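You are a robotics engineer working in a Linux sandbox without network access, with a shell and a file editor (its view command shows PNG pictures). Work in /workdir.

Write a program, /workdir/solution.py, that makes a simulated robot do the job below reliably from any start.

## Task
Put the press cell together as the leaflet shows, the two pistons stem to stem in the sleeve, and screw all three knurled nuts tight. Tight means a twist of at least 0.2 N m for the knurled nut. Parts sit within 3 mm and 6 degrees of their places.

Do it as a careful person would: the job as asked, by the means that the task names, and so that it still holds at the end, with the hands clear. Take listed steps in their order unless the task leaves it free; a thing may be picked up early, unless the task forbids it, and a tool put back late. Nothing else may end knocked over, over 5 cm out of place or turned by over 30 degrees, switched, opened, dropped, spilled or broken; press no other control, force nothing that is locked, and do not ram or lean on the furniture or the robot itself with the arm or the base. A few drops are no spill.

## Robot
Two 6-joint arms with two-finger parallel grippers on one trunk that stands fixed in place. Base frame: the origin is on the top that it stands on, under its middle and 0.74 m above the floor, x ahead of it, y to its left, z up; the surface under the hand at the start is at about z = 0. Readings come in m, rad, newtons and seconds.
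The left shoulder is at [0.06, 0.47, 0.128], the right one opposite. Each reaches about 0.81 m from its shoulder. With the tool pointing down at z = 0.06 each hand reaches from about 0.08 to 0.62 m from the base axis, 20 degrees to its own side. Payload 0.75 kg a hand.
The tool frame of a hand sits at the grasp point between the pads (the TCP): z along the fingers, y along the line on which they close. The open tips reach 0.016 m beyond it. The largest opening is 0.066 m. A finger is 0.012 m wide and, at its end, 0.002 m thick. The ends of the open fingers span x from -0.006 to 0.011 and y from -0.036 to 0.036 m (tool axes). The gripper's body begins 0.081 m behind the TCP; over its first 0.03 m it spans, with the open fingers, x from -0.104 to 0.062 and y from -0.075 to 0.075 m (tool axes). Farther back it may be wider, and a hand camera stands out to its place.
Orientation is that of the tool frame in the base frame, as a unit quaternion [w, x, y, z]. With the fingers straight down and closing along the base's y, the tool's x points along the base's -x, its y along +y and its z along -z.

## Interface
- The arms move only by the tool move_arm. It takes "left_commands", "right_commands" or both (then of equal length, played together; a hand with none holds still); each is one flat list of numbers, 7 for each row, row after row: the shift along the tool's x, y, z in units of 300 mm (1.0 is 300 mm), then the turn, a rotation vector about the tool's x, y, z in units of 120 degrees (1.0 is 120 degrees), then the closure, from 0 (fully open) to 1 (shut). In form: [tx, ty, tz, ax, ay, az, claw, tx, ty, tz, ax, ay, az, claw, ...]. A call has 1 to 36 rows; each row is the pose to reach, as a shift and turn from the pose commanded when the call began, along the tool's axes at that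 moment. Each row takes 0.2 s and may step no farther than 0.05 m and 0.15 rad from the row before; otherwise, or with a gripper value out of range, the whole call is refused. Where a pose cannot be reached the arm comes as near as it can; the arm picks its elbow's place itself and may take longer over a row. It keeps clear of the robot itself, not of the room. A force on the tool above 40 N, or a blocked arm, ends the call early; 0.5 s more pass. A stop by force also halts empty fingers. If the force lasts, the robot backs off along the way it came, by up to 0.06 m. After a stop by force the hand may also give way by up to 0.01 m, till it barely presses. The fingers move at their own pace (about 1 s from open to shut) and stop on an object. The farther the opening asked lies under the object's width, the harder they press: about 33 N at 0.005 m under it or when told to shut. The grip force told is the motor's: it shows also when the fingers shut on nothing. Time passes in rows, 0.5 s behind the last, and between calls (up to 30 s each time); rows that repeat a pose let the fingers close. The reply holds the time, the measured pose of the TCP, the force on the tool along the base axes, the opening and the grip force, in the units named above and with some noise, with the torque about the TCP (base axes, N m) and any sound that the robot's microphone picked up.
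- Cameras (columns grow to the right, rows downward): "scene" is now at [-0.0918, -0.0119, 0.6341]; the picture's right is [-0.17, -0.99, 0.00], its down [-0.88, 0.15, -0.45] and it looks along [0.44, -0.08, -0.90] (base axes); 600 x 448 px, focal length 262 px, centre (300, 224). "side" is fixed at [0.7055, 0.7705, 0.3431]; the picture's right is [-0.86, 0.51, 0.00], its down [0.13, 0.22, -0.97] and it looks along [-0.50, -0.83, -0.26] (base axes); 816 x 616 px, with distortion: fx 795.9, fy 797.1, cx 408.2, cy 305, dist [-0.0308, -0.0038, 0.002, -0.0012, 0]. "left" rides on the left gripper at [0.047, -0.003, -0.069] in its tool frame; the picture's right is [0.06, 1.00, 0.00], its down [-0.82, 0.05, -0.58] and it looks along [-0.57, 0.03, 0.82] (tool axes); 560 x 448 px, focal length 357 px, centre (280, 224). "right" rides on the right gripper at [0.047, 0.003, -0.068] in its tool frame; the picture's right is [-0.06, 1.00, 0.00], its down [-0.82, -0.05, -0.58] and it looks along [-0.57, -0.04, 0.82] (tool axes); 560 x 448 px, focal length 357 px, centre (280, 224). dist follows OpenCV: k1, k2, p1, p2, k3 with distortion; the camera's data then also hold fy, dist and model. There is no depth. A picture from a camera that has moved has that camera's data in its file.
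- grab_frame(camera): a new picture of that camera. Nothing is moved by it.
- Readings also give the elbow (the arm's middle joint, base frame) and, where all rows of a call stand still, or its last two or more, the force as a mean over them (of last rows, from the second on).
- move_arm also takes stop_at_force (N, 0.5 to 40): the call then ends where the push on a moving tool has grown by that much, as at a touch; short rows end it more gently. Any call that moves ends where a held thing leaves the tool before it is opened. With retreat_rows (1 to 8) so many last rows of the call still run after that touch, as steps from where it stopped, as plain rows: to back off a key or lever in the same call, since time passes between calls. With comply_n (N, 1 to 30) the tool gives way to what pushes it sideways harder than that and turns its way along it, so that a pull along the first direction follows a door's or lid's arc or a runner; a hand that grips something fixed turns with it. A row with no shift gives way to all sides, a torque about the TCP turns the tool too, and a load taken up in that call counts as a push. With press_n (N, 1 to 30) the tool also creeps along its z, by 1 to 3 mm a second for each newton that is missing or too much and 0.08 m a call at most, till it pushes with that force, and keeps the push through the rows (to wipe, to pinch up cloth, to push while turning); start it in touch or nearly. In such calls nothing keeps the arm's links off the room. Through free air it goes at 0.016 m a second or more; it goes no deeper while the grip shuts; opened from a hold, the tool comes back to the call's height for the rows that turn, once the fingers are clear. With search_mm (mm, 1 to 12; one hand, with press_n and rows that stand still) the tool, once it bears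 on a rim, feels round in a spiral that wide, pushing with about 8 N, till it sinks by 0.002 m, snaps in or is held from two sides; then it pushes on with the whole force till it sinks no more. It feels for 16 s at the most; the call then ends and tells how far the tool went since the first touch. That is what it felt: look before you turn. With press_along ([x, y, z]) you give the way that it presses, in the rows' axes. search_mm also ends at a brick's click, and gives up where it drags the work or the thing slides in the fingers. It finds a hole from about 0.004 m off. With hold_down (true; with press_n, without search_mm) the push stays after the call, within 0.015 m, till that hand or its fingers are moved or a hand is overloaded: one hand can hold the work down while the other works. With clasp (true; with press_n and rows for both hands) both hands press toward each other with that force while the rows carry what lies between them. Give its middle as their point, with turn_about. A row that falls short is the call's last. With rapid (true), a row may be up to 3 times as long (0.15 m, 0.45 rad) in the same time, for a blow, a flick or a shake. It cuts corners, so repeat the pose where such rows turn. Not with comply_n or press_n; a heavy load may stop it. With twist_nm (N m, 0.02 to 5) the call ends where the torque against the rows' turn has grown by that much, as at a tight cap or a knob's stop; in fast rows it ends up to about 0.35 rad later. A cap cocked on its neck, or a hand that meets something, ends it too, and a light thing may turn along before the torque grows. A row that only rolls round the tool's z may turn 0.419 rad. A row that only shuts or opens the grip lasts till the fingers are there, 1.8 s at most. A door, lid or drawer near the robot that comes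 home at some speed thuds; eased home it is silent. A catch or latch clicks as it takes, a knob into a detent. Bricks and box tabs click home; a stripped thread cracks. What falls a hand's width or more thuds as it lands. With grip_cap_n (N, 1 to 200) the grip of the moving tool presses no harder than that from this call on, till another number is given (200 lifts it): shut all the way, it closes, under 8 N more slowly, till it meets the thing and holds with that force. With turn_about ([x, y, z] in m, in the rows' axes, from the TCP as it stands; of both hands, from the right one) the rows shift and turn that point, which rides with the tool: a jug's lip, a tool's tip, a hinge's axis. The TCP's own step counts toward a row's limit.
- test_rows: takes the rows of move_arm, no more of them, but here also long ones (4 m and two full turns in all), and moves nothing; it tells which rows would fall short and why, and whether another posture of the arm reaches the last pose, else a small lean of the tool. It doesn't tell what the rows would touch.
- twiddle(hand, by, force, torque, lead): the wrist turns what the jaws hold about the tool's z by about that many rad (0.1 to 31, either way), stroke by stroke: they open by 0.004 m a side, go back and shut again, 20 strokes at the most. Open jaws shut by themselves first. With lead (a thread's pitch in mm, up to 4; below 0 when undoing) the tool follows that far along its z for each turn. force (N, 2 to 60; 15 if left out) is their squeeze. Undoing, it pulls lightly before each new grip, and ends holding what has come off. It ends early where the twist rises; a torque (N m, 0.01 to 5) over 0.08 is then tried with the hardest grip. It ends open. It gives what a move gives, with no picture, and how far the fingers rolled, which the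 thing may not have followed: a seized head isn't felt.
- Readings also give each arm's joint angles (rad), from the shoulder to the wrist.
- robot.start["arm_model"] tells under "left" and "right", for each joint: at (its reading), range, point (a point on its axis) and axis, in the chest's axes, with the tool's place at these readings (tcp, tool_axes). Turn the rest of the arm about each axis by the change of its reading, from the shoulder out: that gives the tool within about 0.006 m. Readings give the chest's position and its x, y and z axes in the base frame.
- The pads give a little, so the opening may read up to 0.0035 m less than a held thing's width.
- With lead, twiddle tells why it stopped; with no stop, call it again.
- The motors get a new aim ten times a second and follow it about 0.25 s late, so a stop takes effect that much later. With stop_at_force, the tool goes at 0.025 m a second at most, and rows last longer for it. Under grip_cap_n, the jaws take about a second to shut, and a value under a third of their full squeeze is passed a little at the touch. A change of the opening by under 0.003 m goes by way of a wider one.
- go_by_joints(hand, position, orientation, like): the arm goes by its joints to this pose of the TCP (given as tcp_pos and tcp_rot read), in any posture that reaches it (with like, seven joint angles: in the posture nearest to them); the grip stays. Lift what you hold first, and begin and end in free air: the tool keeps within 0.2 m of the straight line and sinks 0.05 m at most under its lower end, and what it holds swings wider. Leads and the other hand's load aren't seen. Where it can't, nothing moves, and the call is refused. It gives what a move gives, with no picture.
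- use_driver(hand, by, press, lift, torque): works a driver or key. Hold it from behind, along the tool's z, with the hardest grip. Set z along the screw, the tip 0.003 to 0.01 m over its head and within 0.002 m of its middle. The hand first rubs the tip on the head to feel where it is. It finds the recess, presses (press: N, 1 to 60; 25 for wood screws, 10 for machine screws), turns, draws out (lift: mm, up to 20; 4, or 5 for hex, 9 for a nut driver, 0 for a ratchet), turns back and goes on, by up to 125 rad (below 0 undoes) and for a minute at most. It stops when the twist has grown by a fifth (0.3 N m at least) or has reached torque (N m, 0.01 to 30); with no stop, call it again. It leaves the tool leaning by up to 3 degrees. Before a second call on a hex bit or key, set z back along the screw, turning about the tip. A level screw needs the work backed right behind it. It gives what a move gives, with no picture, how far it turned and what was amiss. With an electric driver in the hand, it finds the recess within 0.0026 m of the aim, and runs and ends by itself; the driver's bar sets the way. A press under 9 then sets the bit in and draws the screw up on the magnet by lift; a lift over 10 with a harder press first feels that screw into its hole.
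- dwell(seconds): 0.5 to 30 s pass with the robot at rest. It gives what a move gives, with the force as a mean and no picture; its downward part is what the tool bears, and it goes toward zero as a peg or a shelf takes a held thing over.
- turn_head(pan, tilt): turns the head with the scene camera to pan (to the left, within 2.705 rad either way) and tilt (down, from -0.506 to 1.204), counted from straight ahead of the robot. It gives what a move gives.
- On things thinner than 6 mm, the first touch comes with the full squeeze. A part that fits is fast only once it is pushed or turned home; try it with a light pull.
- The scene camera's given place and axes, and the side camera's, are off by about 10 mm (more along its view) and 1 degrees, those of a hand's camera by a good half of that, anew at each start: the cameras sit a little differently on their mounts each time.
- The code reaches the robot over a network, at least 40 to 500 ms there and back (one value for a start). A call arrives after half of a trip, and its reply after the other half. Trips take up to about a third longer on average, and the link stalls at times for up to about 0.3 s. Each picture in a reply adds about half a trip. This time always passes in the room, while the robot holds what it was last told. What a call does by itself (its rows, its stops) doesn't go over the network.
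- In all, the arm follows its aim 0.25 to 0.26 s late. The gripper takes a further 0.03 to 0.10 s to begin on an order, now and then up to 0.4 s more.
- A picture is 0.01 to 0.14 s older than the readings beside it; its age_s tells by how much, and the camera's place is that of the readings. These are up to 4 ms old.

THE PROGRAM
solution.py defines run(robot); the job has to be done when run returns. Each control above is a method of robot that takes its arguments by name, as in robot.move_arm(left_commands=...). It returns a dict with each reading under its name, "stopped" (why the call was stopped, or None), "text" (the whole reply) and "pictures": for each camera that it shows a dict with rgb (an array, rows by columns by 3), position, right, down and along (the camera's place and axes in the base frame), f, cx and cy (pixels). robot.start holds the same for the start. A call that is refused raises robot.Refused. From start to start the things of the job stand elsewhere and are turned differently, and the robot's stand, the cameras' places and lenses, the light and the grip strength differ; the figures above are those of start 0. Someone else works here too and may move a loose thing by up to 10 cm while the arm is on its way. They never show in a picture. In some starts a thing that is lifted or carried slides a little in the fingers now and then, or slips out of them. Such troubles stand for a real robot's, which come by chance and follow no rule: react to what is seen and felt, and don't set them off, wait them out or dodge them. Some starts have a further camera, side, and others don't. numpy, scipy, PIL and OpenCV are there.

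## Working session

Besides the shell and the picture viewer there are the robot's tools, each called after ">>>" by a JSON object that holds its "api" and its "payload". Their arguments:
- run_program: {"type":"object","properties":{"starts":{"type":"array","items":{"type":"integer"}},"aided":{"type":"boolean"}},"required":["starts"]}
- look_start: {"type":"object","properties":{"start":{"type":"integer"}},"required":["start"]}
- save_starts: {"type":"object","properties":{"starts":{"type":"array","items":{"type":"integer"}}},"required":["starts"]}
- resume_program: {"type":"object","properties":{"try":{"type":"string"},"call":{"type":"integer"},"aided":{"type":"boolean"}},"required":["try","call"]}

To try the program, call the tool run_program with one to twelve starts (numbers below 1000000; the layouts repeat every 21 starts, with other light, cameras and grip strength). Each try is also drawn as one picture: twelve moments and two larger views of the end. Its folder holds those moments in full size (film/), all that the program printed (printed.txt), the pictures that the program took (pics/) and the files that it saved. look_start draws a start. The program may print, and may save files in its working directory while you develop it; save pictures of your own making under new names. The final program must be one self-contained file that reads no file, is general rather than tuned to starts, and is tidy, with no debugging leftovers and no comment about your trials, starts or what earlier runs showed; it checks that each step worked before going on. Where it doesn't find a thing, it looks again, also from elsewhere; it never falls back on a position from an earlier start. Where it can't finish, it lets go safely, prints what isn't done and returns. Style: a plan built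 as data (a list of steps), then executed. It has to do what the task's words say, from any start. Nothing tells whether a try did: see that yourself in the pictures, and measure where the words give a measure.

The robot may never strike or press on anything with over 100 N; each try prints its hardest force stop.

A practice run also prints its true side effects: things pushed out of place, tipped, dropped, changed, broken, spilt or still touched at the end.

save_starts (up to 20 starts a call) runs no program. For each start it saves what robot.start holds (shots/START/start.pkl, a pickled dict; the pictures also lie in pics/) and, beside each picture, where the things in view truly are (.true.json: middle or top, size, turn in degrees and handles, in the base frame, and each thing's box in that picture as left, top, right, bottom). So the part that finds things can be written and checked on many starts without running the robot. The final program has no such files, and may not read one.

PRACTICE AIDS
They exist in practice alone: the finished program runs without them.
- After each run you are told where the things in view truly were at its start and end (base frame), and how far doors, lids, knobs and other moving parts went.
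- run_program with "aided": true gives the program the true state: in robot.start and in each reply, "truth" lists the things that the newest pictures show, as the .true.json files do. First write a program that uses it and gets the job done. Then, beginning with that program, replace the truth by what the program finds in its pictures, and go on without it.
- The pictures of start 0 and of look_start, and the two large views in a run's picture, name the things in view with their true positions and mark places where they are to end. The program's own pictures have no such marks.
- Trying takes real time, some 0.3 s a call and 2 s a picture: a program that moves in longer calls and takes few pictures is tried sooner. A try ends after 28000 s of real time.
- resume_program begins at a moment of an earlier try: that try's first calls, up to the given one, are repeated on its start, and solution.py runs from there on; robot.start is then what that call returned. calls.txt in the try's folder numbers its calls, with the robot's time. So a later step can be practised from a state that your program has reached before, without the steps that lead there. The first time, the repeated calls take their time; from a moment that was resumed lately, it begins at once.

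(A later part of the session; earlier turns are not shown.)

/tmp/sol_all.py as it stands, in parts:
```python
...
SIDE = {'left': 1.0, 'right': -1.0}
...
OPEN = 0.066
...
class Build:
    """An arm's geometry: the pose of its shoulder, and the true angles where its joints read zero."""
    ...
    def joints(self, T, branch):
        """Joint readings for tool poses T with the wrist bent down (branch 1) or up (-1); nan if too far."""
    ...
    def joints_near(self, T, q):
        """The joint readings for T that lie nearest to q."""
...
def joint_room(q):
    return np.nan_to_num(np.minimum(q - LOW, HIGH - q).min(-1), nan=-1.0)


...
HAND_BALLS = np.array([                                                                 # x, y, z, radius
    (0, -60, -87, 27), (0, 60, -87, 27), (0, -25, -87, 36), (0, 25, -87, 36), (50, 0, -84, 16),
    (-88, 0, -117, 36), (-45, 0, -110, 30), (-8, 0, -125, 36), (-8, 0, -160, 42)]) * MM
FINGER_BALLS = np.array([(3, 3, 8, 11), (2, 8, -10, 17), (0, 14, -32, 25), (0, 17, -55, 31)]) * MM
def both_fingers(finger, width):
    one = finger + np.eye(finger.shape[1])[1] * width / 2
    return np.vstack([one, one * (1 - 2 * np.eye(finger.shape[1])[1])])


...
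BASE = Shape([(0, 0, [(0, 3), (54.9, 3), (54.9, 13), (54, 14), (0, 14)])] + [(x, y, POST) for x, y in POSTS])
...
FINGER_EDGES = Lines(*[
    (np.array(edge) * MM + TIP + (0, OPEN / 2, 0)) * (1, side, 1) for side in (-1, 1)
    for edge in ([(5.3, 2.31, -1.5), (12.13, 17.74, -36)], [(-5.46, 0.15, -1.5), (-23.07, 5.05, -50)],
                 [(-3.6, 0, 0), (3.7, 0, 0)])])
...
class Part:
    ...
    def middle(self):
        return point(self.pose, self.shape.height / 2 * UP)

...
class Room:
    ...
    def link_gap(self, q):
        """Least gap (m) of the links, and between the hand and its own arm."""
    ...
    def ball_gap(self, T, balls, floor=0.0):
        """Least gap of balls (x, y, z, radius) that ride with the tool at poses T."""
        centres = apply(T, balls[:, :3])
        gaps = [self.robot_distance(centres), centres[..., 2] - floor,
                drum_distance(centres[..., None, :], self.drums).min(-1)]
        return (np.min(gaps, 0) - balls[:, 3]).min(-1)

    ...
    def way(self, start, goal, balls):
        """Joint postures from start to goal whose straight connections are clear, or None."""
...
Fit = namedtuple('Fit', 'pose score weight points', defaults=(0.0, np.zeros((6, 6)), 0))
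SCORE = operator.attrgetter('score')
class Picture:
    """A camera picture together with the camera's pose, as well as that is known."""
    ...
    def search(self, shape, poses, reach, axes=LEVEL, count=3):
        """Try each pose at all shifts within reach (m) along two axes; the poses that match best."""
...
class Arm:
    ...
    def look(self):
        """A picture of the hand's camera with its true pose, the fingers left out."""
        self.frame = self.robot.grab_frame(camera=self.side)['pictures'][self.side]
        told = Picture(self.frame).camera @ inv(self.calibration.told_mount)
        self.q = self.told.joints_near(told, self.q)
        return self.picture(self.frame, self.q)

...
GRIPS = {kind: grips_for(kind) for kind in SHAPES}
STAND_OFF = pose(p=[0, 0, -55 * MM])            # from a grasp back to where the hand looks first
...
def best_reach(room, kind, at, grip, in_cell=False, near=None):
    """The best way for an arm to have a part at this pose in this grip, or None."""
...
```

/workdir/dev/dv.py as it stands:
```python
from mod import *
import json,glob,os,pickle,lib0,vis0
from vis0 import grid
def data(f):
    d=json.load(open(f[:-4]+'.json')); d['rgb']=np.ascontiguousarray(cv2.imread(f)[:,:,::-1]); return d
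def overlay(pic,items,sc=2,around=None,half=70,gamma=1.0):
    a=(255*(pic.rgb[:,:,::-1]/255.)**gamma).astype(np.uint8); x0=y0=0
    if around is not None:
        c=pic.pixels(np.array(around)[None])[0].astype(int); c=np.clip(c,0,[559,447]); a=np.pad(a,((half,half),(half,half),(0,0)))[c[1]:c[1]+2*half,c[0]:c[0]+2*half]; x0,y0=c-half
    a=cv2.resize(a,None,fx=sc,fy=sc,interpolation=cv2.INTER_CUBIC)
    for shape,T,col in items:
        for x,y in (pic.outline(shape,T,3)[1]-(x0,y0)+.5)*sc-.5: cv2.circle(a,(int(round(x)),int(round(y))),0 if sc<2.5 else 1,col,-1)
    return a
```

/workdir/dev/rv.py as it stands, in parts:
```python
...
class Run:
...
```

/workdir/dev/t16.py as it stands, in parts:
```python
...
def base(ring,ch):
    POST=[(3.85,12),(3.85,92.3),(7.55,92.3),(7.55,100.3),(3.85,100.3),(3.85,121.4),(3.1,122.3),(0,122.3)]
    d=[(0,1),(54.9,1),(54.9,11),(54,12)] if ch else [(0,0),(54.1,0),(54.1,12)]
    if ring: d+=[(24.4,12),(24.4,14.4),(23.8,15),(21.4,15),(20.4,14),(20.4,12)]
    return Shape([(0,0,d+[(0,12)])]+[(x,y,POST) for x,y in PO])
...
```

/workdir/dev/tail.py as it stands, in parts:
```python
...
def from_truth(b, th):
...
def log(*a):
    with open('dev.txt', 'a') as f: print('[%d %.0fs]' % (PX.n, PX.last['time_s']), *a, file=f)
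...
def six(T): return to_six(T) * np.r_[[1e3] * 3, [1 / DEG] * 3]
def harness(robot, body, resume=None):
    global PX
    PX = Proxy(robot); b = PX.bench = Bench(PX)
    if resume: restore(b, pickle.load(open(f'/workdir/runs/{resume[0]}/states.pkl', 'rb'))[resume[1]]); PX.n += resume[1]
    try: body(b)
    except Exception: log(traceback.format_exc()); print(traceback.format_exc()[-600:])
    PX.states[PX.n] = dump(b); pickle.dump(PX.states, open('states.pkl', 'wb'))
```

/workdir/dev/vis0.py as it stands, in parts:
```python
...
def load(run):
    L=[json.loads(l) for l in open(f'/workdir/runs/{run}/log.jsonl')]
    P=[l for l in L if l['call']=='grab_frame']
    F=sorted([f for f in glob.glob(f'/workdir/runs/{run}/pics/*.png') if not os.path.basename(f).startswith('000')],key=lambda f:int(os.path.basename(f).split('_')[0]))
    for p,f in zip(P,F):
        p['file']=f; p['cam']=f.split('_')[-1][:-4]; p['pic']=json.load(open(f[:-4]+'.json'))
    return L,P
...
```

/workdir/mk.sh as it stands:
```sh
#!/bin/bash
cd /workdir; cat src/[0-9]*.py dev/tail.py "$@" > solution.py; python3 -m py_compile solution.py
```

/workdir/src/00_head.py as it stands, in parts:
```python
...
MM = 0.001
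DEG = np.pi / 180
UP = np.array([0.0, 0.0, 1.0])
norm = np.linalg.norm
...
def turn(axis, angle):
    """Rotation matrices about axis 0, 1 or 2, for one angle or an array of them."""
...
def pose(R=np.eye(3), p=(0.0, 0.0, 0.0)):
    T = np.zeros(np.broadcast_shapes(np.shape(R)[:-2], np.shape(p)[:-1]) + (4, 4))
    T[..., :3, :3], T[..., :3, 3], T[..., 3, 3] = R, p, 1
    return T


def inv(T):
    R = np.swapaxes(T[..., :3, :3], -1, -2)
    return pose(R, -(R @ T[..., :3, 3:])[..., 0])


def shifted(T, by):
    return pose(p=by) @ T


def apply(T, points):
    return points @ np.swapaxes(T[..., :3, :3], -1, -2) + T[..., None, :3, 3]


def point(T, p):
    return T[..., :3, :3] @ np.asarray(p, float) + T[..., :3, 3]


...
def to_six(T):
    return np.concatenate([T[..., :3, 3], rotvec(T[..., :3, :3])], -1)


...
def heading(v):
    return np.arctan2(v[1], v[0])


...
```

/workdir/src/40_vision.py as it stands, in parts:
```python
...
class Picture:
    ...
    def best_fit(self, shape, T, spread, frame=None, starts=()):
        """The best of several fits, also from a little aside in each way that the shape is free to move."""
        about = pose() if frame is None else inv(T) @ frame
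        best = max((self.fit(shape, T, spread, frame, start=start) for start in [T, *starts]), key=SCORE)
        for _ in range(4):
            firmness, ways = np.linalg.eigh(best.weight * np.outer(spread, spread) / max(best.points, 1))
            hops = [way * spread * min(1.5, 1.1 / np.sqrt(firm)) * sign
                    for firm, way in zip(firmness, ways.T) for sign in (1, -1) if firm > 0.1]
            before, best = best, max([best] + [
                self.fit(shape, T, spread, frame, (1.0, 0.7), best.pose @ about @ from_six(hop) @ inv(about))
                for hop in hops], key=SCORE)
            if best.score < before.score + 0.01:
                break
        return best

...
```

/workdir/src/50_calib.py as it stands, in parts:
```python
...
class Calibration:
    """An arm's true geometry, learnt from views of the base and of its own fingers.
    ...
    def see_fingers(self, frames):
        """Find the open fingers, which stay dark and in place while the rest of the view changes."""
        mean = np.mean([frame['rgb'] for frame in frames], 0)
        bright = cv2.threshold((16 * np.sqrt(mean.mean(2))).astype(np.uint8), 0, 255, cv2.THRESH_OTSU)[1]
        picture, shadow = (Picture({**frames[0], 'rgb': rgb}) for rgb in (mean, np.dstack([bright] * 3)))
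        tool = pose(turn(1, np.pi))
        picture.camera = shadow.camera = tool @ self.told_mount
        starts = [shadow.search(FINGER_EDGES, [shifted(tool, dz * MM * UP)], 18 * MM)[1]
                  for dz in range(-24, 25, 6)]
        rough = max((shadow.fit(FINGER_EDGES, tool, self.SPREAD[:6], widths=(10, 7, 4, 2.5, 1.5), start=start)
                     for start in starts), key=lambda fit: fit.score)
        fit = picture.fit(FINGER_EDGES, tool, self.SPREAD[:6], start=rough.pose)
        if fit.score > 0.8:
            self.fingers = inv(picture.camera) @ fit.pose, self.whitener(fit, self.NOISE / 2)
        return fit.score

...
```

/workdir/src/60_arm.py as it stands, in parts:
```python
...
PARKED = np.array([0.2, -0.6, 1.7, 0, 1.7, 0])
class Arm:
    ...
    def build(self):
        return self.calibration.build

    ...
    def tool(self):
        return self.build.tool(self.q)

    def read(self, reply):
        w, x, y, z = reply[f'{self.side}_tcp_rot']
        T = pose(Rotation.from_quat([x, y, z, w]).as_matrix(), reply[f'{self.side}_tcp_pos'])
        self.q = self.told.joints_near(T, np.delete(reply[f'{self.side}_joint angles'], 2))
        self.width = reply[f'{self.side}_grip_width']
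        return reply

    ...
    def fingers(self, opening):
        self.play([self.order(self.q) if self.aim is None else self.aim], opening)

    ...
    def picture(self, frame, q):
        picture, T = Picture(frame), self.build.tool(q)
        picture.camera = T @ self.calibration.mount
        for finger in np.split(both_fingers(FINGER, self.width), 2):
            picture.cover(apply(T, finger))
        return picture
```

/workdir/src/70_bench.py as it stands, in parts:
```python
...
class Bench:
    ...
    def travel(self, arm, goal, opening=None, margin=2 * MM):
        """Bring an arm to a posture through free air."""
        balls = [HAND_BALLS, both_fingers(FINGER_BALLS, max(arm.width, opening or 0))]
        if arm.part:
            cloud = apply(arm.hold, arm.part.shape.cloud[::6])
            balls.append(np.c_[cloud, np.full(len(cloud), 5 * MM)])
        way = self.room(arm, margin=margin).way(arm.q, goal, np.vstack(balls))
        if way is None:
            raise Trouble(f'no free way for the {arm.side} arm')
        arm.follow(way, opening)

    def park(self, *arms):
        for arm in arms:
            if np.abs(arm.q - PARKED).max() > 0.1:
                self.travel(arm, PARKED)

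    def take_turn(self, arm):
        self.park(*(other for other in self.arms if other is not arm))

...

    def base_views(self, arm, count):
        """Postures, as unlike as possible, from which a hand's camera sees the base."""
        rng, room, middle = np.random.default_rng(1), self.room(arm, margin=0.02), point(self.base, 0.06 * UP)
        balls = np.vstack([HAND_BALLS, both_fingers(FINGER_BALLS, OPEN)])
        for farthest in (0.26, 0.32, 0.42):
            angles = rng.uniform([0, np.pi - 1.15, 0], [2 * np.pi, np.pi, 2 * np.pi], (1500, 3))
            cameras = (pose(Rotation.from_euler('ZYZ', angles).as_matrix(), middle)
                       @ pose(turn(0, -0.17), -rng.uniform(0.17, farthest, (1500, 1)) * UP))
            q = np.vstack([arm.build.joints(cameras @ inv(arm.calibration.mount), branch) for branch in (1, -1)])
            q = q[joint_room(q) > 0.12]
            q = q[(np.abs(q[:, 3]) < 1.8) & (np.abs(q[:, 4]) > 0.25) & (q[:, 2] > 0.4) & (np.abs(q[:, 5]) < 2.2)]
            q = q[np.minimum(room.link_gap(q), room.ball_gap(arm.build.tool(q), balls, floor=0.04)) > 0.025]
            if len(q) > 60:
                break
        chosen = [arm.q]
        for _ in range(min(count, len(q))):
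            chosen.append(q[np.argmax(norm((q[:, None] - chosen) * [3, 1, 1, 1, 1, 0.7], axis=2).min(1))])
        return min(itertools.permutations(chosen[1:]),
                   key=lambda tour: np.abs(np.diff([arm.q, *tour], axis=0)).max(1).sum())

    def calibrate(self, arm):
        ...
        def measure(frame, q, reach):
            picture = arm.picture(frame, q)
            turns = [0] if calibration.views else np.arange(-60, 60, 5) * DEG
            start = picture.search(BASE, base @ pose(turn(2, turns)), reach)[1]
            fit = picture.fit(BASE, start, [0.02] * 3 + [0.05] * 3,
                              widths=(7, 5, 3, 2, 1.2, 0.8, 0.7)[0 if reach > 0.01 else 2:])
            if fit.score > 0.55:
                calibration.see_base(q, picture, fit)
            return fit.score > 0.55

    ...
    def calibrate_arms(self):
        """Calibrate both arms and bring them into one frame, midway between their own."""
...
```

View /workdir/v/a.png

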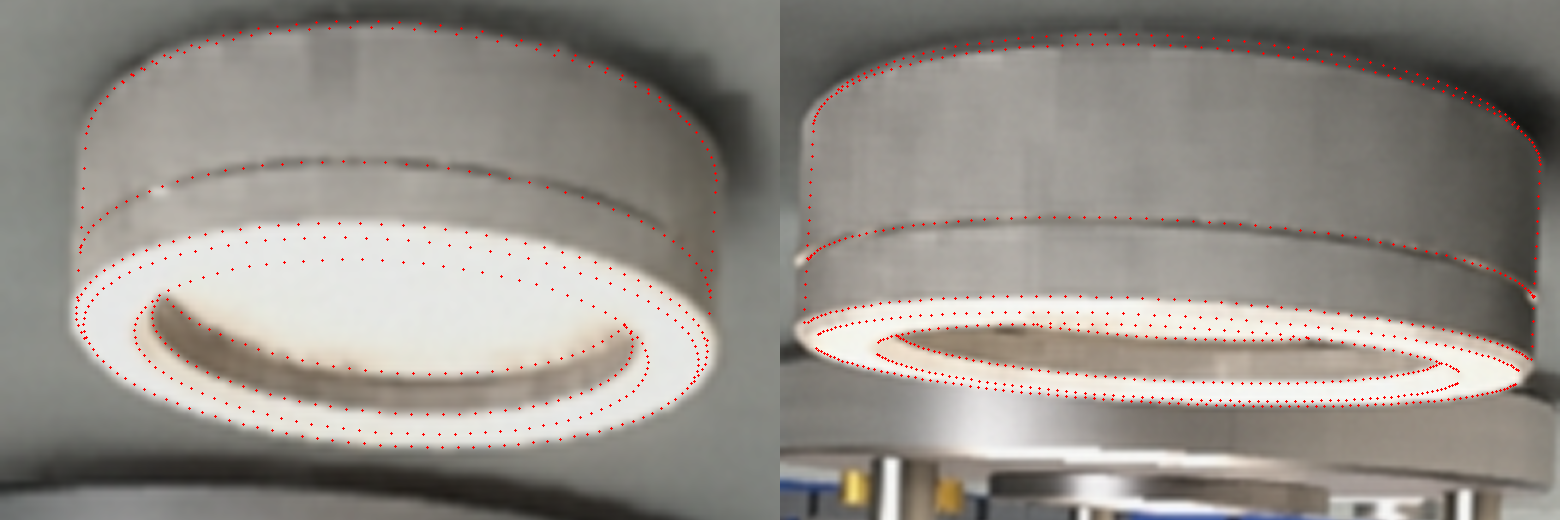

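```bash
cd /workdir && python3 - <<'EOF'
s=open('src/50_calib.py').read()
s=s.replace("""        starts = [shadow.search(FINGER_EDGES, [shifted(tool, dz * MM * UP)], 18 * MM)[1]
                  for dz in range(-24, 25, 6)]""","""        starts = [start for dz in range(-24, 25, 6)
                  for start in shadow.search(FINGER_EDGES, [shifted(tool, dz * MM * UP)], 18 * MM, count=1)]""").replace("key=lambda fit: fit.score","key=SCORE")
open('src/50_calib.py','w').write(s)
s=open('src/70_bench.py').read()
i=s.index('    def base_views'); j=s.index('        chosen = [arm.q]')
s=s[:i]+'''    def viewpoints(self, arm, target, slants, distances, margin=0.02):
        """Clear postures in which a hand's camera looks down at a place, within these slants and distances."""
        rng, room = np.random.default_rng(1), self.room(arm, margin=margin)
        angles = rng.uniform([0, np.pi - slants[1], 0], [2 * np.pi, np.pi - slants[0], 2 * np.pi], (1500, 3))
        for stretch in (1.0, 1.25, 1.6):
            cameras = (pose(Rotation.from_euler('ZYZ', angles).as_matrix(), target)
                       @ pose(turn(0, -0.17), -rng.uniform(distances[0], distances[1] * stretch, (1500, 1)) * UP))
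            q = np.vstack([arm.build.joints(cameras @ inv(arm.calibration.mount), branch) for branch in (1, -1)])
            q = q[joint_room(q) > 0.12]
            q = q[(np.abs(q[:, 3]) < 1.8) & (np.abs(q[:, 4]) > 0.25) & (q[:, 2] > 0.4) & (np.abs(q[:, 5]) < 2.2)]
            q = q[np.minimum(room.link_gap(q), room.ball_gap(arm.build.tool(q), arm.balls(OPEN), 0.04)) > 0.025]
            if len(q) > 60:
                break
        return q

    def base_views(self, arm, count):
        """Postures, as unlike as possible, from which a hand's camera sees the base."""
        q = self.viewpoints(arm, point(self.base, 0.06 * UP), (0, 1.15), (0.17, 0.26))
'''+s[j:]
i=s.index('        balls = [HAND_BALLS, both'); j=s.index('        if way is None')
s=s[:i]+'''        way = self.room(arm, margin=margin).way(arm.q, goal, arm.balls(max(arm.width, opening or 0)))
'''+s[j:]
s=s.replace("""            start = picture.search(BASE, base @ pose(turn(2, turns)), reach)[1]
            fit = picture.fit(BASE, start, [0.02] * 3 + [0.05] * 3,
                              widths=(7, 5, 3, 2, 1.2, 0.8, 0.7)[0 if reach > 0.01 else 2:])
""","""            fit = max((picture.fit(BASE, start, [0.02] * 3 + [0.05] * 3,
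                                   widths=(7, 5, 3, 2, 1.2, 0.8, 0.7)[0 if reach > 0.01 else 2:])
                       for start in picture.search(BASE, base @ pose(turn(2, turns)), reach)),
                      key=SCORE, default=Fit(base))
            log('base view %.2f' % fit.score, six(inv(base) @ fit.pose))  # dev
""")
open('src/70_bench.py','w').write(s)
s=open('src/60_arm.py').read()
s=s.replace('''    def read(self, reply):''','''    def balls(self, width):
        """Balls (x, y, z, radius) in the tool frame that contain the hand and what it holds."""
        balls = [HAND_BALLS, both_fingers(FINGER_BALLS, width)]
        if self.part:
            cloud = apply(self.hold, self.part.shape.cloud[::6])
            balls.append(np.c_[cloud, np.full(len(cloud), 5 * MM)])
        return np.vstack(balls)

    def read(self, reply):''')
open('src/60_arm.py','w').write(s)
EOF
cat > dev/t24.py <<'EOF'
from rv import *
import time
# offline check of the new search on the calibration pictures of run 010
r=Run('010'); S=r.S[max(r.S)]; B=S['base']
print(Build('left').tool(PARKED))
for n in sorted(r.F)[2:]:
    p=Picture(data(r.F[n])); t=time.time(); B1=shifted(B,[.02,-.015,0])@pose(turn(2,.5))
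    st=p.search(BASE,B1@pose(turn(2,np.arange(-60,60,5)*DEG)),.06); t1=time.time()
    fs=[p.fit(BASE,s,[0.02] * 3 + [0.05] * 3,widths=(7, 5, 3, 2, 1.2, 0.8, 0.7)) for s in st]
    print(n,['%.2f'%f.score for f in fs],to_six(inv(B)@max(fs,key=SCORE).pose),'%.1f %.1f'%(t1-t,time.time()-t1))
for h in SIDE:
    a=S['arms'][h=='right']; c=Calibration(h,a['told']); print(c.see_fingers([data(f) for n,f in r.F.items() if h in f and n>2]), to_six(a['mount']@c.fingers[0]))
EOF
cd dev && timeout 200 python3 t24.py
```

```text
[[-0.9234  0.1987  0.3283  0.2697]
 [ 0.1872  0.9801 -0.0666  0.4275]
 [-0.335   0.     -0.9422  0.3571]
 [ 0.      0.      0.      1.    ]]
8 ['0.74', '0.75', '0.72'] [ 0.0056 -0.0007 -0.0021  0.026  -0.0445  0.031 ] 0.4 0.2
10 ['0.70', '0.70', '0.44'] [ 0.0014  0.0009  0.0054  0.0213 -0.0463  0.0249] 0.3 0.2
12 ['0.70', '0.70', '0.62'] [ 0.0033 -0.0047 -0.0071  0.0249 -0.0459  0.0223] 0.3 0.2
14 ['0.71', '0.72', '0.70'] [ 0.0015  0.0057  0.0019  0.0194 -0.0068  0.0366] 0.3 0.2
17 ['0.74', '0.74', '0.71'] [-0.0061 -0.0051  0.0003  0.0037 -0.0451  0.0333] 0.3 0.2
19 ['0.71', '0.73', '0.72'] [ 0.0005 -0.0055 -0.0023  0.0261 -0.0316  0.0425] 0.3 0.2
21 ['0.72', '0.71', '0.70'] [-0.0026  0.0044  0.0039  0.0025 -0.026   0.0435] 0.3 0.2
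25 ['0.74', '0.73', '0.73'] [ 0.005  -0.0148  0.0065 -0.0247 -0.0056 -0.0118] 0.3 0.2
27 ['0.72', '0.72', '0.69'] [ 0.0108 -0.0024  0.0089 -0.004  -0.0638  0.0192] 0.3 0.2
29 ['0.75', '0.75', '0.46'] [-0.0018 -0.0021 -0.006   0.0002  0.0159  0.0098] 0.3 0.2
31 ['0.73', '0.72', '0.52'] [ 0.001   0.0022 -0.0068  0.0355  0.0113  0.0462] 0.3 0.2
33 ['0.43', '0.37', '0.76'] [ 0.0112 -0.0136  0.0097 -0.0195 -0.0548 -0.0016] 0.3 0.2
35 ['0.75', '0.75', '0.72'] [ 0.0056  0.0019 -0.0011  0.0254  0.0063  0.0355] 0.3 0.2
37 ['0.41', '0.29', '0.68'] [ 0.0086 -0.0203  0.0105 -0.0342 -0.0355 -0.012 ] 0.3 0.2
0.9677873623248854 [ 0.0004 -0.     -0.0001  0.0022 -0.      0.0009]
0.974522949482122 [-0.0001  0.0005 -0.     -0.0031 -0.0022 -0.0008]
```

```bash
cd /workdir && sed -i 's/for start in picture.search(BASE, base @ pose(turn(2, turns)), reach)),/for start in picture.search(BASE, base @ pose(turn(2, turns)), reach, count=6)),/' src/70_bench.py && python3 - <<'EOF'
s=open('src/70_bench.py').read()
s=s.replace('''    def base_views(self''','''    def view_of(self, arm, target, near=None, slants=(25 * DEG, 45 * DEG)):
        """A posture near the given one with a free view of a place, or None."""
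        q = self.viewpoints(arm, target, slants, (0.15, 0.19))
        if not len(q):
            return None
        eyes = (arm.build.tool(q) @ arm.calibration.mount)[:, None, :3, 3]
        line = pose(p=target + (eyes - target) * np.linspace(0.3, 1, 15)[:, None])
        blocked = self.room(arm).ball_gap(line, np.array([[0, 0, 0, 0.015]])).min(1) < 0
        return q[np.argmin(norm(q - (arm.q if near is None else near), axis=1) + 5 * blocked)]

    def base_views(self''')
open('src/70_bench.py','w').write(s)
EOF
cat > dev/e8.py <<'EOF'
def body(b):
    th = list(PX.start['truth']); from_truth(b, th); b.park(*b.arms)
    for pan in (0, 0.9, -0.9):
        PX.turn_head(pan=pan, tilt=1.2); PX.grab_frame(camera='scene'); th += [t for t in PX.truth if all(norm(np.subtract(t['centre'], o['centre'])) > .005 for o in th)]
    b.parts = []; from_truth(b, th); B0 = b.base; b.calibrate_arms()
    log('base', six(inv(B0) @ b.base))
    for a in b.arms:
        log(a.side, len(a.calibration.views), a.build.zeros / DEG, six(inv(Build(a.side).root) @ a.build.root)); a.build.root = B0 @ inv(b.base) @ a.build.root
    b.base = B0; b.park(*b.arms); log('calibrated')
    for a in b.arms:
        b.take_turn(a); done = set()
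        for p in sorted(b.parts, key=lambda p: heading(p.middle - a.build.root[:3, 3])):
            if p.middle[1] * SIDE[a.side] < 0: continue
            try:
                b.travel(a, b.view_of(a, p.middle)); a.look(); log('view', p.kind, p.middle * 1e3)
                if p.kind == 'cup':
                    for g in GRIPS['cup'][6::12]:
                        r = best_reach(b.room(a, without=p), 'cup', p.pose, g)
                        if r: b.travel(a, a.build.joints_near(r.tool @ STAND_OFF, r.q)); a.look(); log('standoff')
            except Exception: log(traceback.format_exc())
    b.park(*b.arms); PX.turn_head(pan=0, tilt=1.2); PX.grab_frame(camera='scene')
def run(robot): harness(robot, body)
EOF
./mk.sh dev/e8.py
```

```text
(no output)
```

>>> {"api": "run_program", "payload": {"starts": [1,6,8,11,12,19], "aided": true}}

```text
start 1: the program ran to its end; ended at 83 s after 37 calls; force stops 0; side effects: none; picture: runs/012_start1/film.png
truly, at the start (base frame, m): press cell base middle [0.066, -0.228, 0.062], turned 172.0 degrees; insulating cup middle [-0.043, -0.096, 0.006], turned 26.0 degrees; cell piston middle [0.196, -0.031, 0.018], turned 10.0 degrees; pellet sleeve middle [0.058, 0.131, 0.02], turned -142.0 degrees; steel jacket middle [0.181, 0.119, 0.015], turned -87.0 degrees; cell piston middle [0.134, -0.133, 0.018], turned -109.0 degrees; insulating cup middle [0.297, -0.062, 0.006], turned -81.0 degrees; three-armed top plate middle [0.38, -0.138, 0.006], turned -154.0 degrees; knurled nut middle [0.486, -0.059, 0.009], turned 136.0 degrees; knurled nut middle [0.215, -0.163, 0.009], turned 165.0 degrees; knurled nut middle [0.364, -0.361, 0.009], turned 13.0 degrees; leaflet middle [0.384, 0.194, 0.133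], turned -39.0 degrees
truly, at the end (base frame, m): press cell base middle [0.066, -0.228, 0.062], turned 172.0 degrees; insulating cup middle [-0.043, -0.096, 0.006], turned 26.0 degrees; cell piston middle [0.196, -0.031, 0.018], turned 10.0 degrees; pellet sleeve middle [0.058, 0.131, 0.02], turned -142.0 degrees; steel jacket middle [0.181, 0.119, 0.015], turned -87.0 degrees; cell piston middle [0.134, -0.133, 0.018], turned -109.0 degrees; insulating cup middle [0.297, -0.062, 0.006], turned -81.0 degrees; three-armed top plate middle [0.38, -0.138, 0.006], turned -154.0 degrees; knurled nut middle [0.486, -0.059, 0.009], turned 136.0 degrees; knurled nut middle [0.215, -0.163, 0.009], turned 165.0 degrees; knurled nut middle [0.364, -0.361, 0.009], turned 13.0 degrees
^^^^^^^^^^^^
  File "solution.py", line 767, in play
    reply = self.read(self.robot.move_arm(**{f'{self.side}_commands': rows.ravel().tolist()}, **options))
                      ~~~~~~~~~~~~~~~~~~~^^^^^^^^^^^^^^^^^^^^^^^^^^^^^^^^^^^^^^^^^^^^^^^^^^^^^^^^^^^^^^^
  File "solution.py", line 1148, in call
    r = getattr(s.r, name)(**kw); s.n += 1
           ~~~~~~~~~~~~^^
Refused: row 1 steps farther than a row can; nothing moved

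start 6: the program ran to its end; ended at 170 s after 71 calls; force stops 0; side effects: none; picture: runs/012_start6/film.png
truly, at the start (base frame, m): press cell base middle [0.237, -0.376, 0.062], turned 100.0 degrees; insulating cup middle [0.268, 0.123, 0.006], turned 23.0 degrees; cell piston middle [0.169, -0.075, 0.018], turned -55.0 degrees; pellet sleeve middle [0.16, -0.235, 0.02], turned 78.0 degrees; steel jacket middle [0.186, -0.01, 0.015], turned -157.0 degrees; cell piston middle [0.278, -0.1, 0.018], turned -31.0 degrees; insulating cup middle [0.405, -0.195, 0.006], turned -30.0 degrees; three-armed top plate middle [0.573, -0.342, 0.006], turned 22.0 degrees; knurled nut middle [0.377, -0.103, 0.009], turned 137.0 degrees; knurled nut middle [0.402, -0.42, 0.009], turned -125.0 degrees; knurled nut middle [0.361, -0.477, 0.009], turned -1.0 degrees; leaflet middle [0.546, 0.032, 0.133], turned -38.0 degrees
truly, at the end (base frame, m): press cell base middle [0.237, -0.376, 0.062], turned 100.0 degrees; insulating cup middle [0.268, 0.123, 0.006], turned 23.0 degrees; cell piston middle [0.169, -0.075, 0.018], turned -55.0 degrees; pellet sleeve middle [0.16, -0.235, 0.02], turned 78.0 degrees; steel jacket middle [0.186, -0.01, 0.015], turned -157.0 degrees; cell piston middle [0.278, -0.1, 0.018], turned -31.0 degrees; insulating cup middle [0.405, -0.195, 0.006], turned -30.0 degrees; three-armed top plate middle [0.573, -0.342, 0.006], turned 22.0 degrees; knurled nut middle [0.377, -0.103, 0.009], turned 137.0 degrees; knurled nut middle [0.402, -0.42, 0.009], turned -125.0 degrees; knurled nut middle [0.361, -0.477, 0.009], turned -1.0 degrees

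start 8: the program ran to its end; ended at 188 s after 73 calls; force stops 0; side effects: none; picture: runs/012_start8/film.png
truly, at the start (base frame, m): press cell base middle [0.46, 0.25, 0.062], turned -76.0 degrees; insulating cup middle [0.489, -0.03, 0.006], turned -103.0 degrees; cell piston middle [0.223, 0.181, 0.018], turned -35.0 degrees; pellet sleeve middle [0.24, 0.014, 0.02], turned 117.0 degrees; steel jacket middle [0.179, -0.076, 0.015], turned 87.0 degrees; cell piston middle [0.516, -0.243, 0.018], turned -6.0 degrees; insulating cup middle [0.374, -0.243, 0.006], turned -55.0 degrees; three-armed top plate middle [0.499, -0.543, 0.006], turned -150.0 degrees; knurled nut middle [0.253, -0.241, 0.009], turned 99.0 degrees; knurled nut middle [0.507, -0.296, 0.009], turned 66.0 degrees; knurled nut middle [0.11, -0.27, 0.009], turned 105.0 degrees; leaflet middle [0.724, -0.104, 0.133], turned -89.0 degrees
truly, at the end (base frame, m): press cell base middle [0.46, 0.25, 0.062], turned -76.0 degrees; insulating cup middle [0.489, -0.03, 0.006], turned -103.0 degrees; cell piston middle [0.223, 0.181, 0.018], turned -35.0 degrees; pellet sleeve middle [0.24, 0.014, 0.02], turned 117.0 degrees; steel jacket middle [0.179, -0.076, 0.015], turned 87.0 degrees; cell piston middle [0.516, -0.243, 0.018], turned -6.0 degrees; insulating cup middle [0.374, -0.243, 0.006], turned -55.0 degrees; three-armed top plate middle [0.499, -0.543, 0.006], turned -150.0 degrees; knurled nut middle [0.253, -0.241, 0.009], turned 99.0 degrees; knurled nut middle [0.507, -0.296, 0.009], turned 66.0 degrees; knurled nut middle [0.11, -0.27, 0.009], turned 105.0 degrees

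start 11: the program ran to its end; ended at 166 s after 70 calls; force stops 0; side effects: none; picture: runs/012_start11/film.png
truly, at the start (base frame, m): press cell base middle [0.262, 0.129, 0.062], turned 174.0 degrees; insulating cup middle [0.199, -0.077, 0.006], turned -11.0 degrees; cell piston middle [0.147, -0.328, 0.018], turned -145.0 degrees; pellet sleeve middle [0.09, -0.042, 0.02], turned 55.0 degrees; steel jacket middle [0.031, -0.226, 0.015], turned 63.0 degrees; cell piston middle [0.0, 0.25, 0.018], turned -81.0 degrees; insulating cup middle [0.155, 0.19, 0.006], turned 93.0 degrees; three-armed top plate middle [-0.056, 0.167, 0.006], turned -179.0 degrees; knurled nut middle [0.089, 0.193, 0.009], turned 144.0 degrees; knurled nut middle [0.09, 0.092, 0.009], turned 50.0 degrees; knurled nut middle [0.174, 0.26, 0.009], turned -77.0 degrees
truly, at the end (base frame, m): press cell base middle [0.262, 0.129, 0.062], turned 174.0 degrees; insulating cup middle [0.199, -0.077, 0.006], turned -11.0 degrees; cell piston middle [0.147, -0.328, 0.018], turned -145.0 degrees; pellet sleeve middle [0.09, -0.042, 0.02], turned 55.0 degrees; steel jacket middle [0.031, -0.226, 0.015], turned 63.0 degrees; cell piston middle [0.0, 0.25, 0.018], turned -81.0 degrees; insulating cup middle [0.155, 0.19, 0.006], turned 93.0 degrees; three-armed top plate middle [-0.056, 0.167, 0.006], turned -179.0 degrees; knurled nut middle [0.089, 0.193, 0.009], turned 144.0 degrees; knurled nut middle [0.09, 0.092, 0.009], turned 50.0 degrees; knurled nut middle [0.174, 0.26, 0.009], turned -77.0 degrees

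start 12: the program ran to its end; ended at 194 s after 72 calls; force stops 0; side effects: none; picture: runs/012_start12/film.png
truly, at the start (base frame, m): press cell base middle [0.382, 0.048, 0.062], turned -89.0 degrees; insulating cup middle [0.128, 0.001, 0.006], turned -180.0 degrees; cell piston middle [0.225, -0.063, 0.018], turned 178.0 degrees; pellet sleeve middle [0.401, -0.14, 0.02], turned 64.0 degrees; steel jacket middle [0.152, 0.058, 0.015], turned -89.0 degrees; cell piston middle [0.037, -0.323, 0.018], turned -120.0 degrees; insulating cup middle [0.233, -0.354, 0.006], turned -124.0 degrees; three-armed top plate middle [0.209, -0.596, 0.006], turned -149.0 degrees; knurled nut middle [0.299, -0.277, 0.009], turned 141.0 degrees; knurled nut middle [0.41, -0.375, 0.009], turned 178.0 degrees; knurled nut middle [0.089, -0.204, 0.009], turned 156.0 degrees; leaflet middle [0.552, -0.147, 0.133], turned -89.0 degrees
truly, at the end (base frame, m): press cell base middle [0.382, 0.048, 0.062], turned -89.0 degrees; insulating cup middle [0.128, 0.001, 0.006], turned -180.0 degrees; cell piston middle [0.225, -0.063, 0.018], turned 178.0 degrees; pellet sleeve middle [0.401, -0.14, 0.02], turned 64.0 degrees; steel jacket middle [0.152, 0.058, 0.015], turned -89.0 degrees; cell piston middle [0.037, -0.323, 0.018], turned -120.0 degrees; insulating cup middle [0.233, -0.354, 0.006], turned -124.0 degrees; three-armed top plate middle [0.209, -0.596, 0.006], turned -149.0 degrees; knurled nut middle [0.299, -0.277, 0.009], turned 141.0 degrees; knurled nut middle [0.41, -0.375, 0.009], turned 178.0 degrees; knurled nut middle [0.089, -0.204, 0.009], turned 156.0 degrees

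start 19: the program ran to its end; ended at 171 s after 72 calls; force stops 0; side effects: none; picture: runs/012_start19/film.png
truly, at the start (base frame, m): press cell base middle [0.269, 0.055, 0.062], turned 137.0 degrees; insulating cup middle [0.137, -0.136, 0.006], turned 49.0 degrees; cell piston middle [0.131, 0.14, 0.018], turned 91.0 degrees; pellet sleeve middle [-0.023, 0.23, 0.02], turned -138.0 degrees; steel jacket middle [0.1, 0.212, 0.015], turned 34.0 degrees; cell piston middle [0.22, -0.416, 0.018], turned 164.0 degrees; insulating cup middle [0.298, -0.194, 0.006], turned -28.0 degrees; three-armed top plate middle [0.491, -0.149, 0.006], turned 54.0 degrees; knurled nut middle [0.377, -0.273, 0.009], turned 173.0 degrees; knurled nut middle [0.209, -0.16, 0.009], turned -98.0 degrees; knurled nut middle [0.353, -0.103, 0.009], turned -53.0 degrees; leaflet middle [0.447, 0.159, 0.133], turned -43.0 degrees
truly, at the end (base frame, m): press cell base middle [0.269, 0.055, 0.062], turned 137.0 degrees; insulating cup middle [0.137, -0.136, 0.006], turned 49.0 degrees; cell piston middle [0.131, 0.14, 0.018], turned 91.0 degrees; pellet sleeve middle [-0.023, 0.23, 0.02], turned -138.0 degrees; steel jacket middle [0.1, 0.212, 0.015], turned 34.0 degrees; cell piston middle [0.22, -0.416, 0.018], turned 164.0 degrees; insulating cup middle [0.298, -0.194, 0.006], turned -28.0 degrees; three-armed top plate middle [0.491, -0.149, 0.006], turned 54.0 degrees; knurled nut middle [0.377, -0.273, 0.009], turned 173.0 degrees; knurled nut middle [0.209, -0.16, 0.009], turned -98.0 degrees; knurled nut middle [0.353, -0.103, 0.009], turned -53.0 degrees; leaflet middle [0.447, 0.159, 0.133], turned -43.0 degrees
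```

```bash
cd /workdir; for s in 1 6 8; do echo == $s; grep -v "^  \|standoff\|\] view" runs/012_start$s/dev.txt | awk '/base view/{printf "%s ", $5; next}{print}' | cut -c1-220; done;  for s in 11 12 19; do echo == $s; grep -v "^  \|standoff\|view" runs/012_start$s/dev.txt | cut -c1-200; done; tail -32 runs/012_start1/dev.txt | grep File
```

```text
== 1
0.76 0.69 0.78 0.77 0.76 0.78 0.78 0.76 0.70 0.78 0.77 0.76 0.78 0.78 0.78 0.78 0.77 0.00 [36 82s] Traceback (most recent call last):
Refused: row 1 steps farther than a row can; nothing moved

== 6
0.66 0.72 0.67 0.74 0.74 0.77 0.72 0.70 0.72 0.67 0.73 0.74 0.77 0.72 0.70 0.77 0.80 0.72 0.73 0.68 0.70 0.74 0.77 0.80 0.72 0.73 0.68 0.70 [41 104s] base [-6.3  7.1  0.   0.   0.  -1.3]
[41 104s] left 7 [-0.  -0.1 -0.1  4.  -0.8 -0.5] [ 8.5  1.4  0.2 -0.4  0.1  0.1]
[41 104s] right 7 [-0.  -0.  -0.2 -3.8 -0.5  4. ] [-10.   -1.3   0.5  -0.2   0.1  -0.1]
[43 116s] calibrated
== 8
0.71 0.72 0.70 0.69 0.69 0.68 0.71 0.71 0.72 0.70 0.69 0.69 0.68 0.71 0.82 0.81 0.82 0.84 0.80 0.82 0.83 0.84 0.81 0.82 0.84 0.80 0.82 0.83 [44 124s] base [ 5.5  4.   0.   0.   0.  -0.7]
[44 124s] left 7 [ 0.  -0.1  0.1 -0.7 -0.5 -0.2] [ 5.  -2.4 -0.1 -0.   0.1 -0.5]
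[44 124s] right 7 [-0.   0.   0.2 -3.  -0.  -2.5] [ 3.1  2.4  0.1  0.  -0.   0.5]
[45 133s] calibrated
== 11
[41 102s] base [-7.  -0.8  0.   0.   0.  -0.1]
[41 102s] left 7 [ 0.   0.1 -0.3 -2.4  1.5 -2. ] [12.2 -2.1 -0.   0.1  0.1 -0.9]
[41 102s] right 7 [-0.   0.4  0.5 -3.  -1.8 -4.6] [ 1.9  2.  -0.   0.1 -0.6  0.9]
[42 112s] calibrated
== 12
[43 122s] base [-4.1  1.7  0.   0.   0.   0.1]
[43 122s] left 7 [-0.   0.3  0.2 -1.9  0.3 -2.4] [ 0.7  0.2  0.4 -0.  -0.3 -0.2]
[43 122s] right 7 [ 0.   0.1  0.1  1.2 -0.9  1.7] [ 2.6 -0.2  0.1  0.3 -0.   0.2]
[44 133s] calibrated
== 19
[42 107s] base [ 4.6 -2.7  0.   0.   0.   0.6]
[42 107s] left 7 [-0.  -0.4  0.2 -3.3  2.3  1.9] [ 0.9 -0.9  0.7  0.2  0.2 -0.3]
[42 107s] right 7 [-0.   0.3  0.6  0.9 -0.9 -0.1] [ 4.2  0.9  1.8  0.2 -0.4  0.3]
[44 120s] calibrated
  File "solution.py", line 1187, in harness
  File "solution.py", line 1194, in body
  File "solution.py", line 1042, in calibrate_arms
  File "solution.py", line 1019, in calibrate
  File "solution.py", line 952, in travel
  File "solution.py", line 785, in follow
  File "solution.py", line 767, in play
  File "solution.py", line 1148, in call
```

```bash
cd /workdir && tail -6 runs/012_start1/calls.txt | cut -c1-300; python3 - <<'EOF'
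import json,pickle,numpy as np
np.set_printoptions(precision=3,suppress=True)
L=[json.loads(l) for l in open('runs/012_start1/log.jsonl')]; S=pickle.load(open('runs/012_start1/states.pkl','rb'))
for l in L[-6:]:
    print(l['n'],l['call'],l.get('left_joint angles'),l.get('left_tcp_pos'),S[l['n']]['arms'][0]['aim'],l.get('stopped'),l.get('left_wrist_force'),l['kw'],l.get('time_s'))
EOF
```

```text
31 65.5 s grab_frame
32 69.7 s move_arm
33 69.8 s grab_frame
34 81.1 s move_arm
35 82.2 s move_arm
36 82.3 s grab_frame
31 grab_frame None None [1.013 0.418 1.603 1.564 1.129 1.103] None None {'camera': 'left'} None
32 move_arm [1.518, 0.84, 0.0, 0.426, 0.211, 1.339, 2.133] [0.0537, -0.1814, 0.2063] [1.517 0.82  0.403 0.212 1.347 2.138] None [-0.7, 7.5, -4.1] {'left_commands': 15} 69.7
33 grab_frame None None [1.517 0.82  0.403 0.212 1.347 2.138] None None {'camera': 'left'} None
34 move_arm [2.309, 0.298, 0.0, 0.026, -0.012, 0.19, 2.567] [-0.1674, 0.219, 0.8557] [ 2.499  0.097  0.426  1.851 -0.111  0.817] None [-1.0, -2.4, 7.4] {'left_commands': 36} 81.1
35 move_arm [2.346, 0.297, 0.0, 0.051, -0.113, 0.194, 2.684] [-0.1819, 0.2167, 0.8504] [ 2.249  0.529  1.337  1.734 -1.205  0.865] None [0.2, 4.3, -10.2] {'left_commands': 34} 82.2
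36 grab_frame None None [ 2.249  0.529  1.337  1.734 -1.205  0.865] None None {'camera': 'left'} None
```

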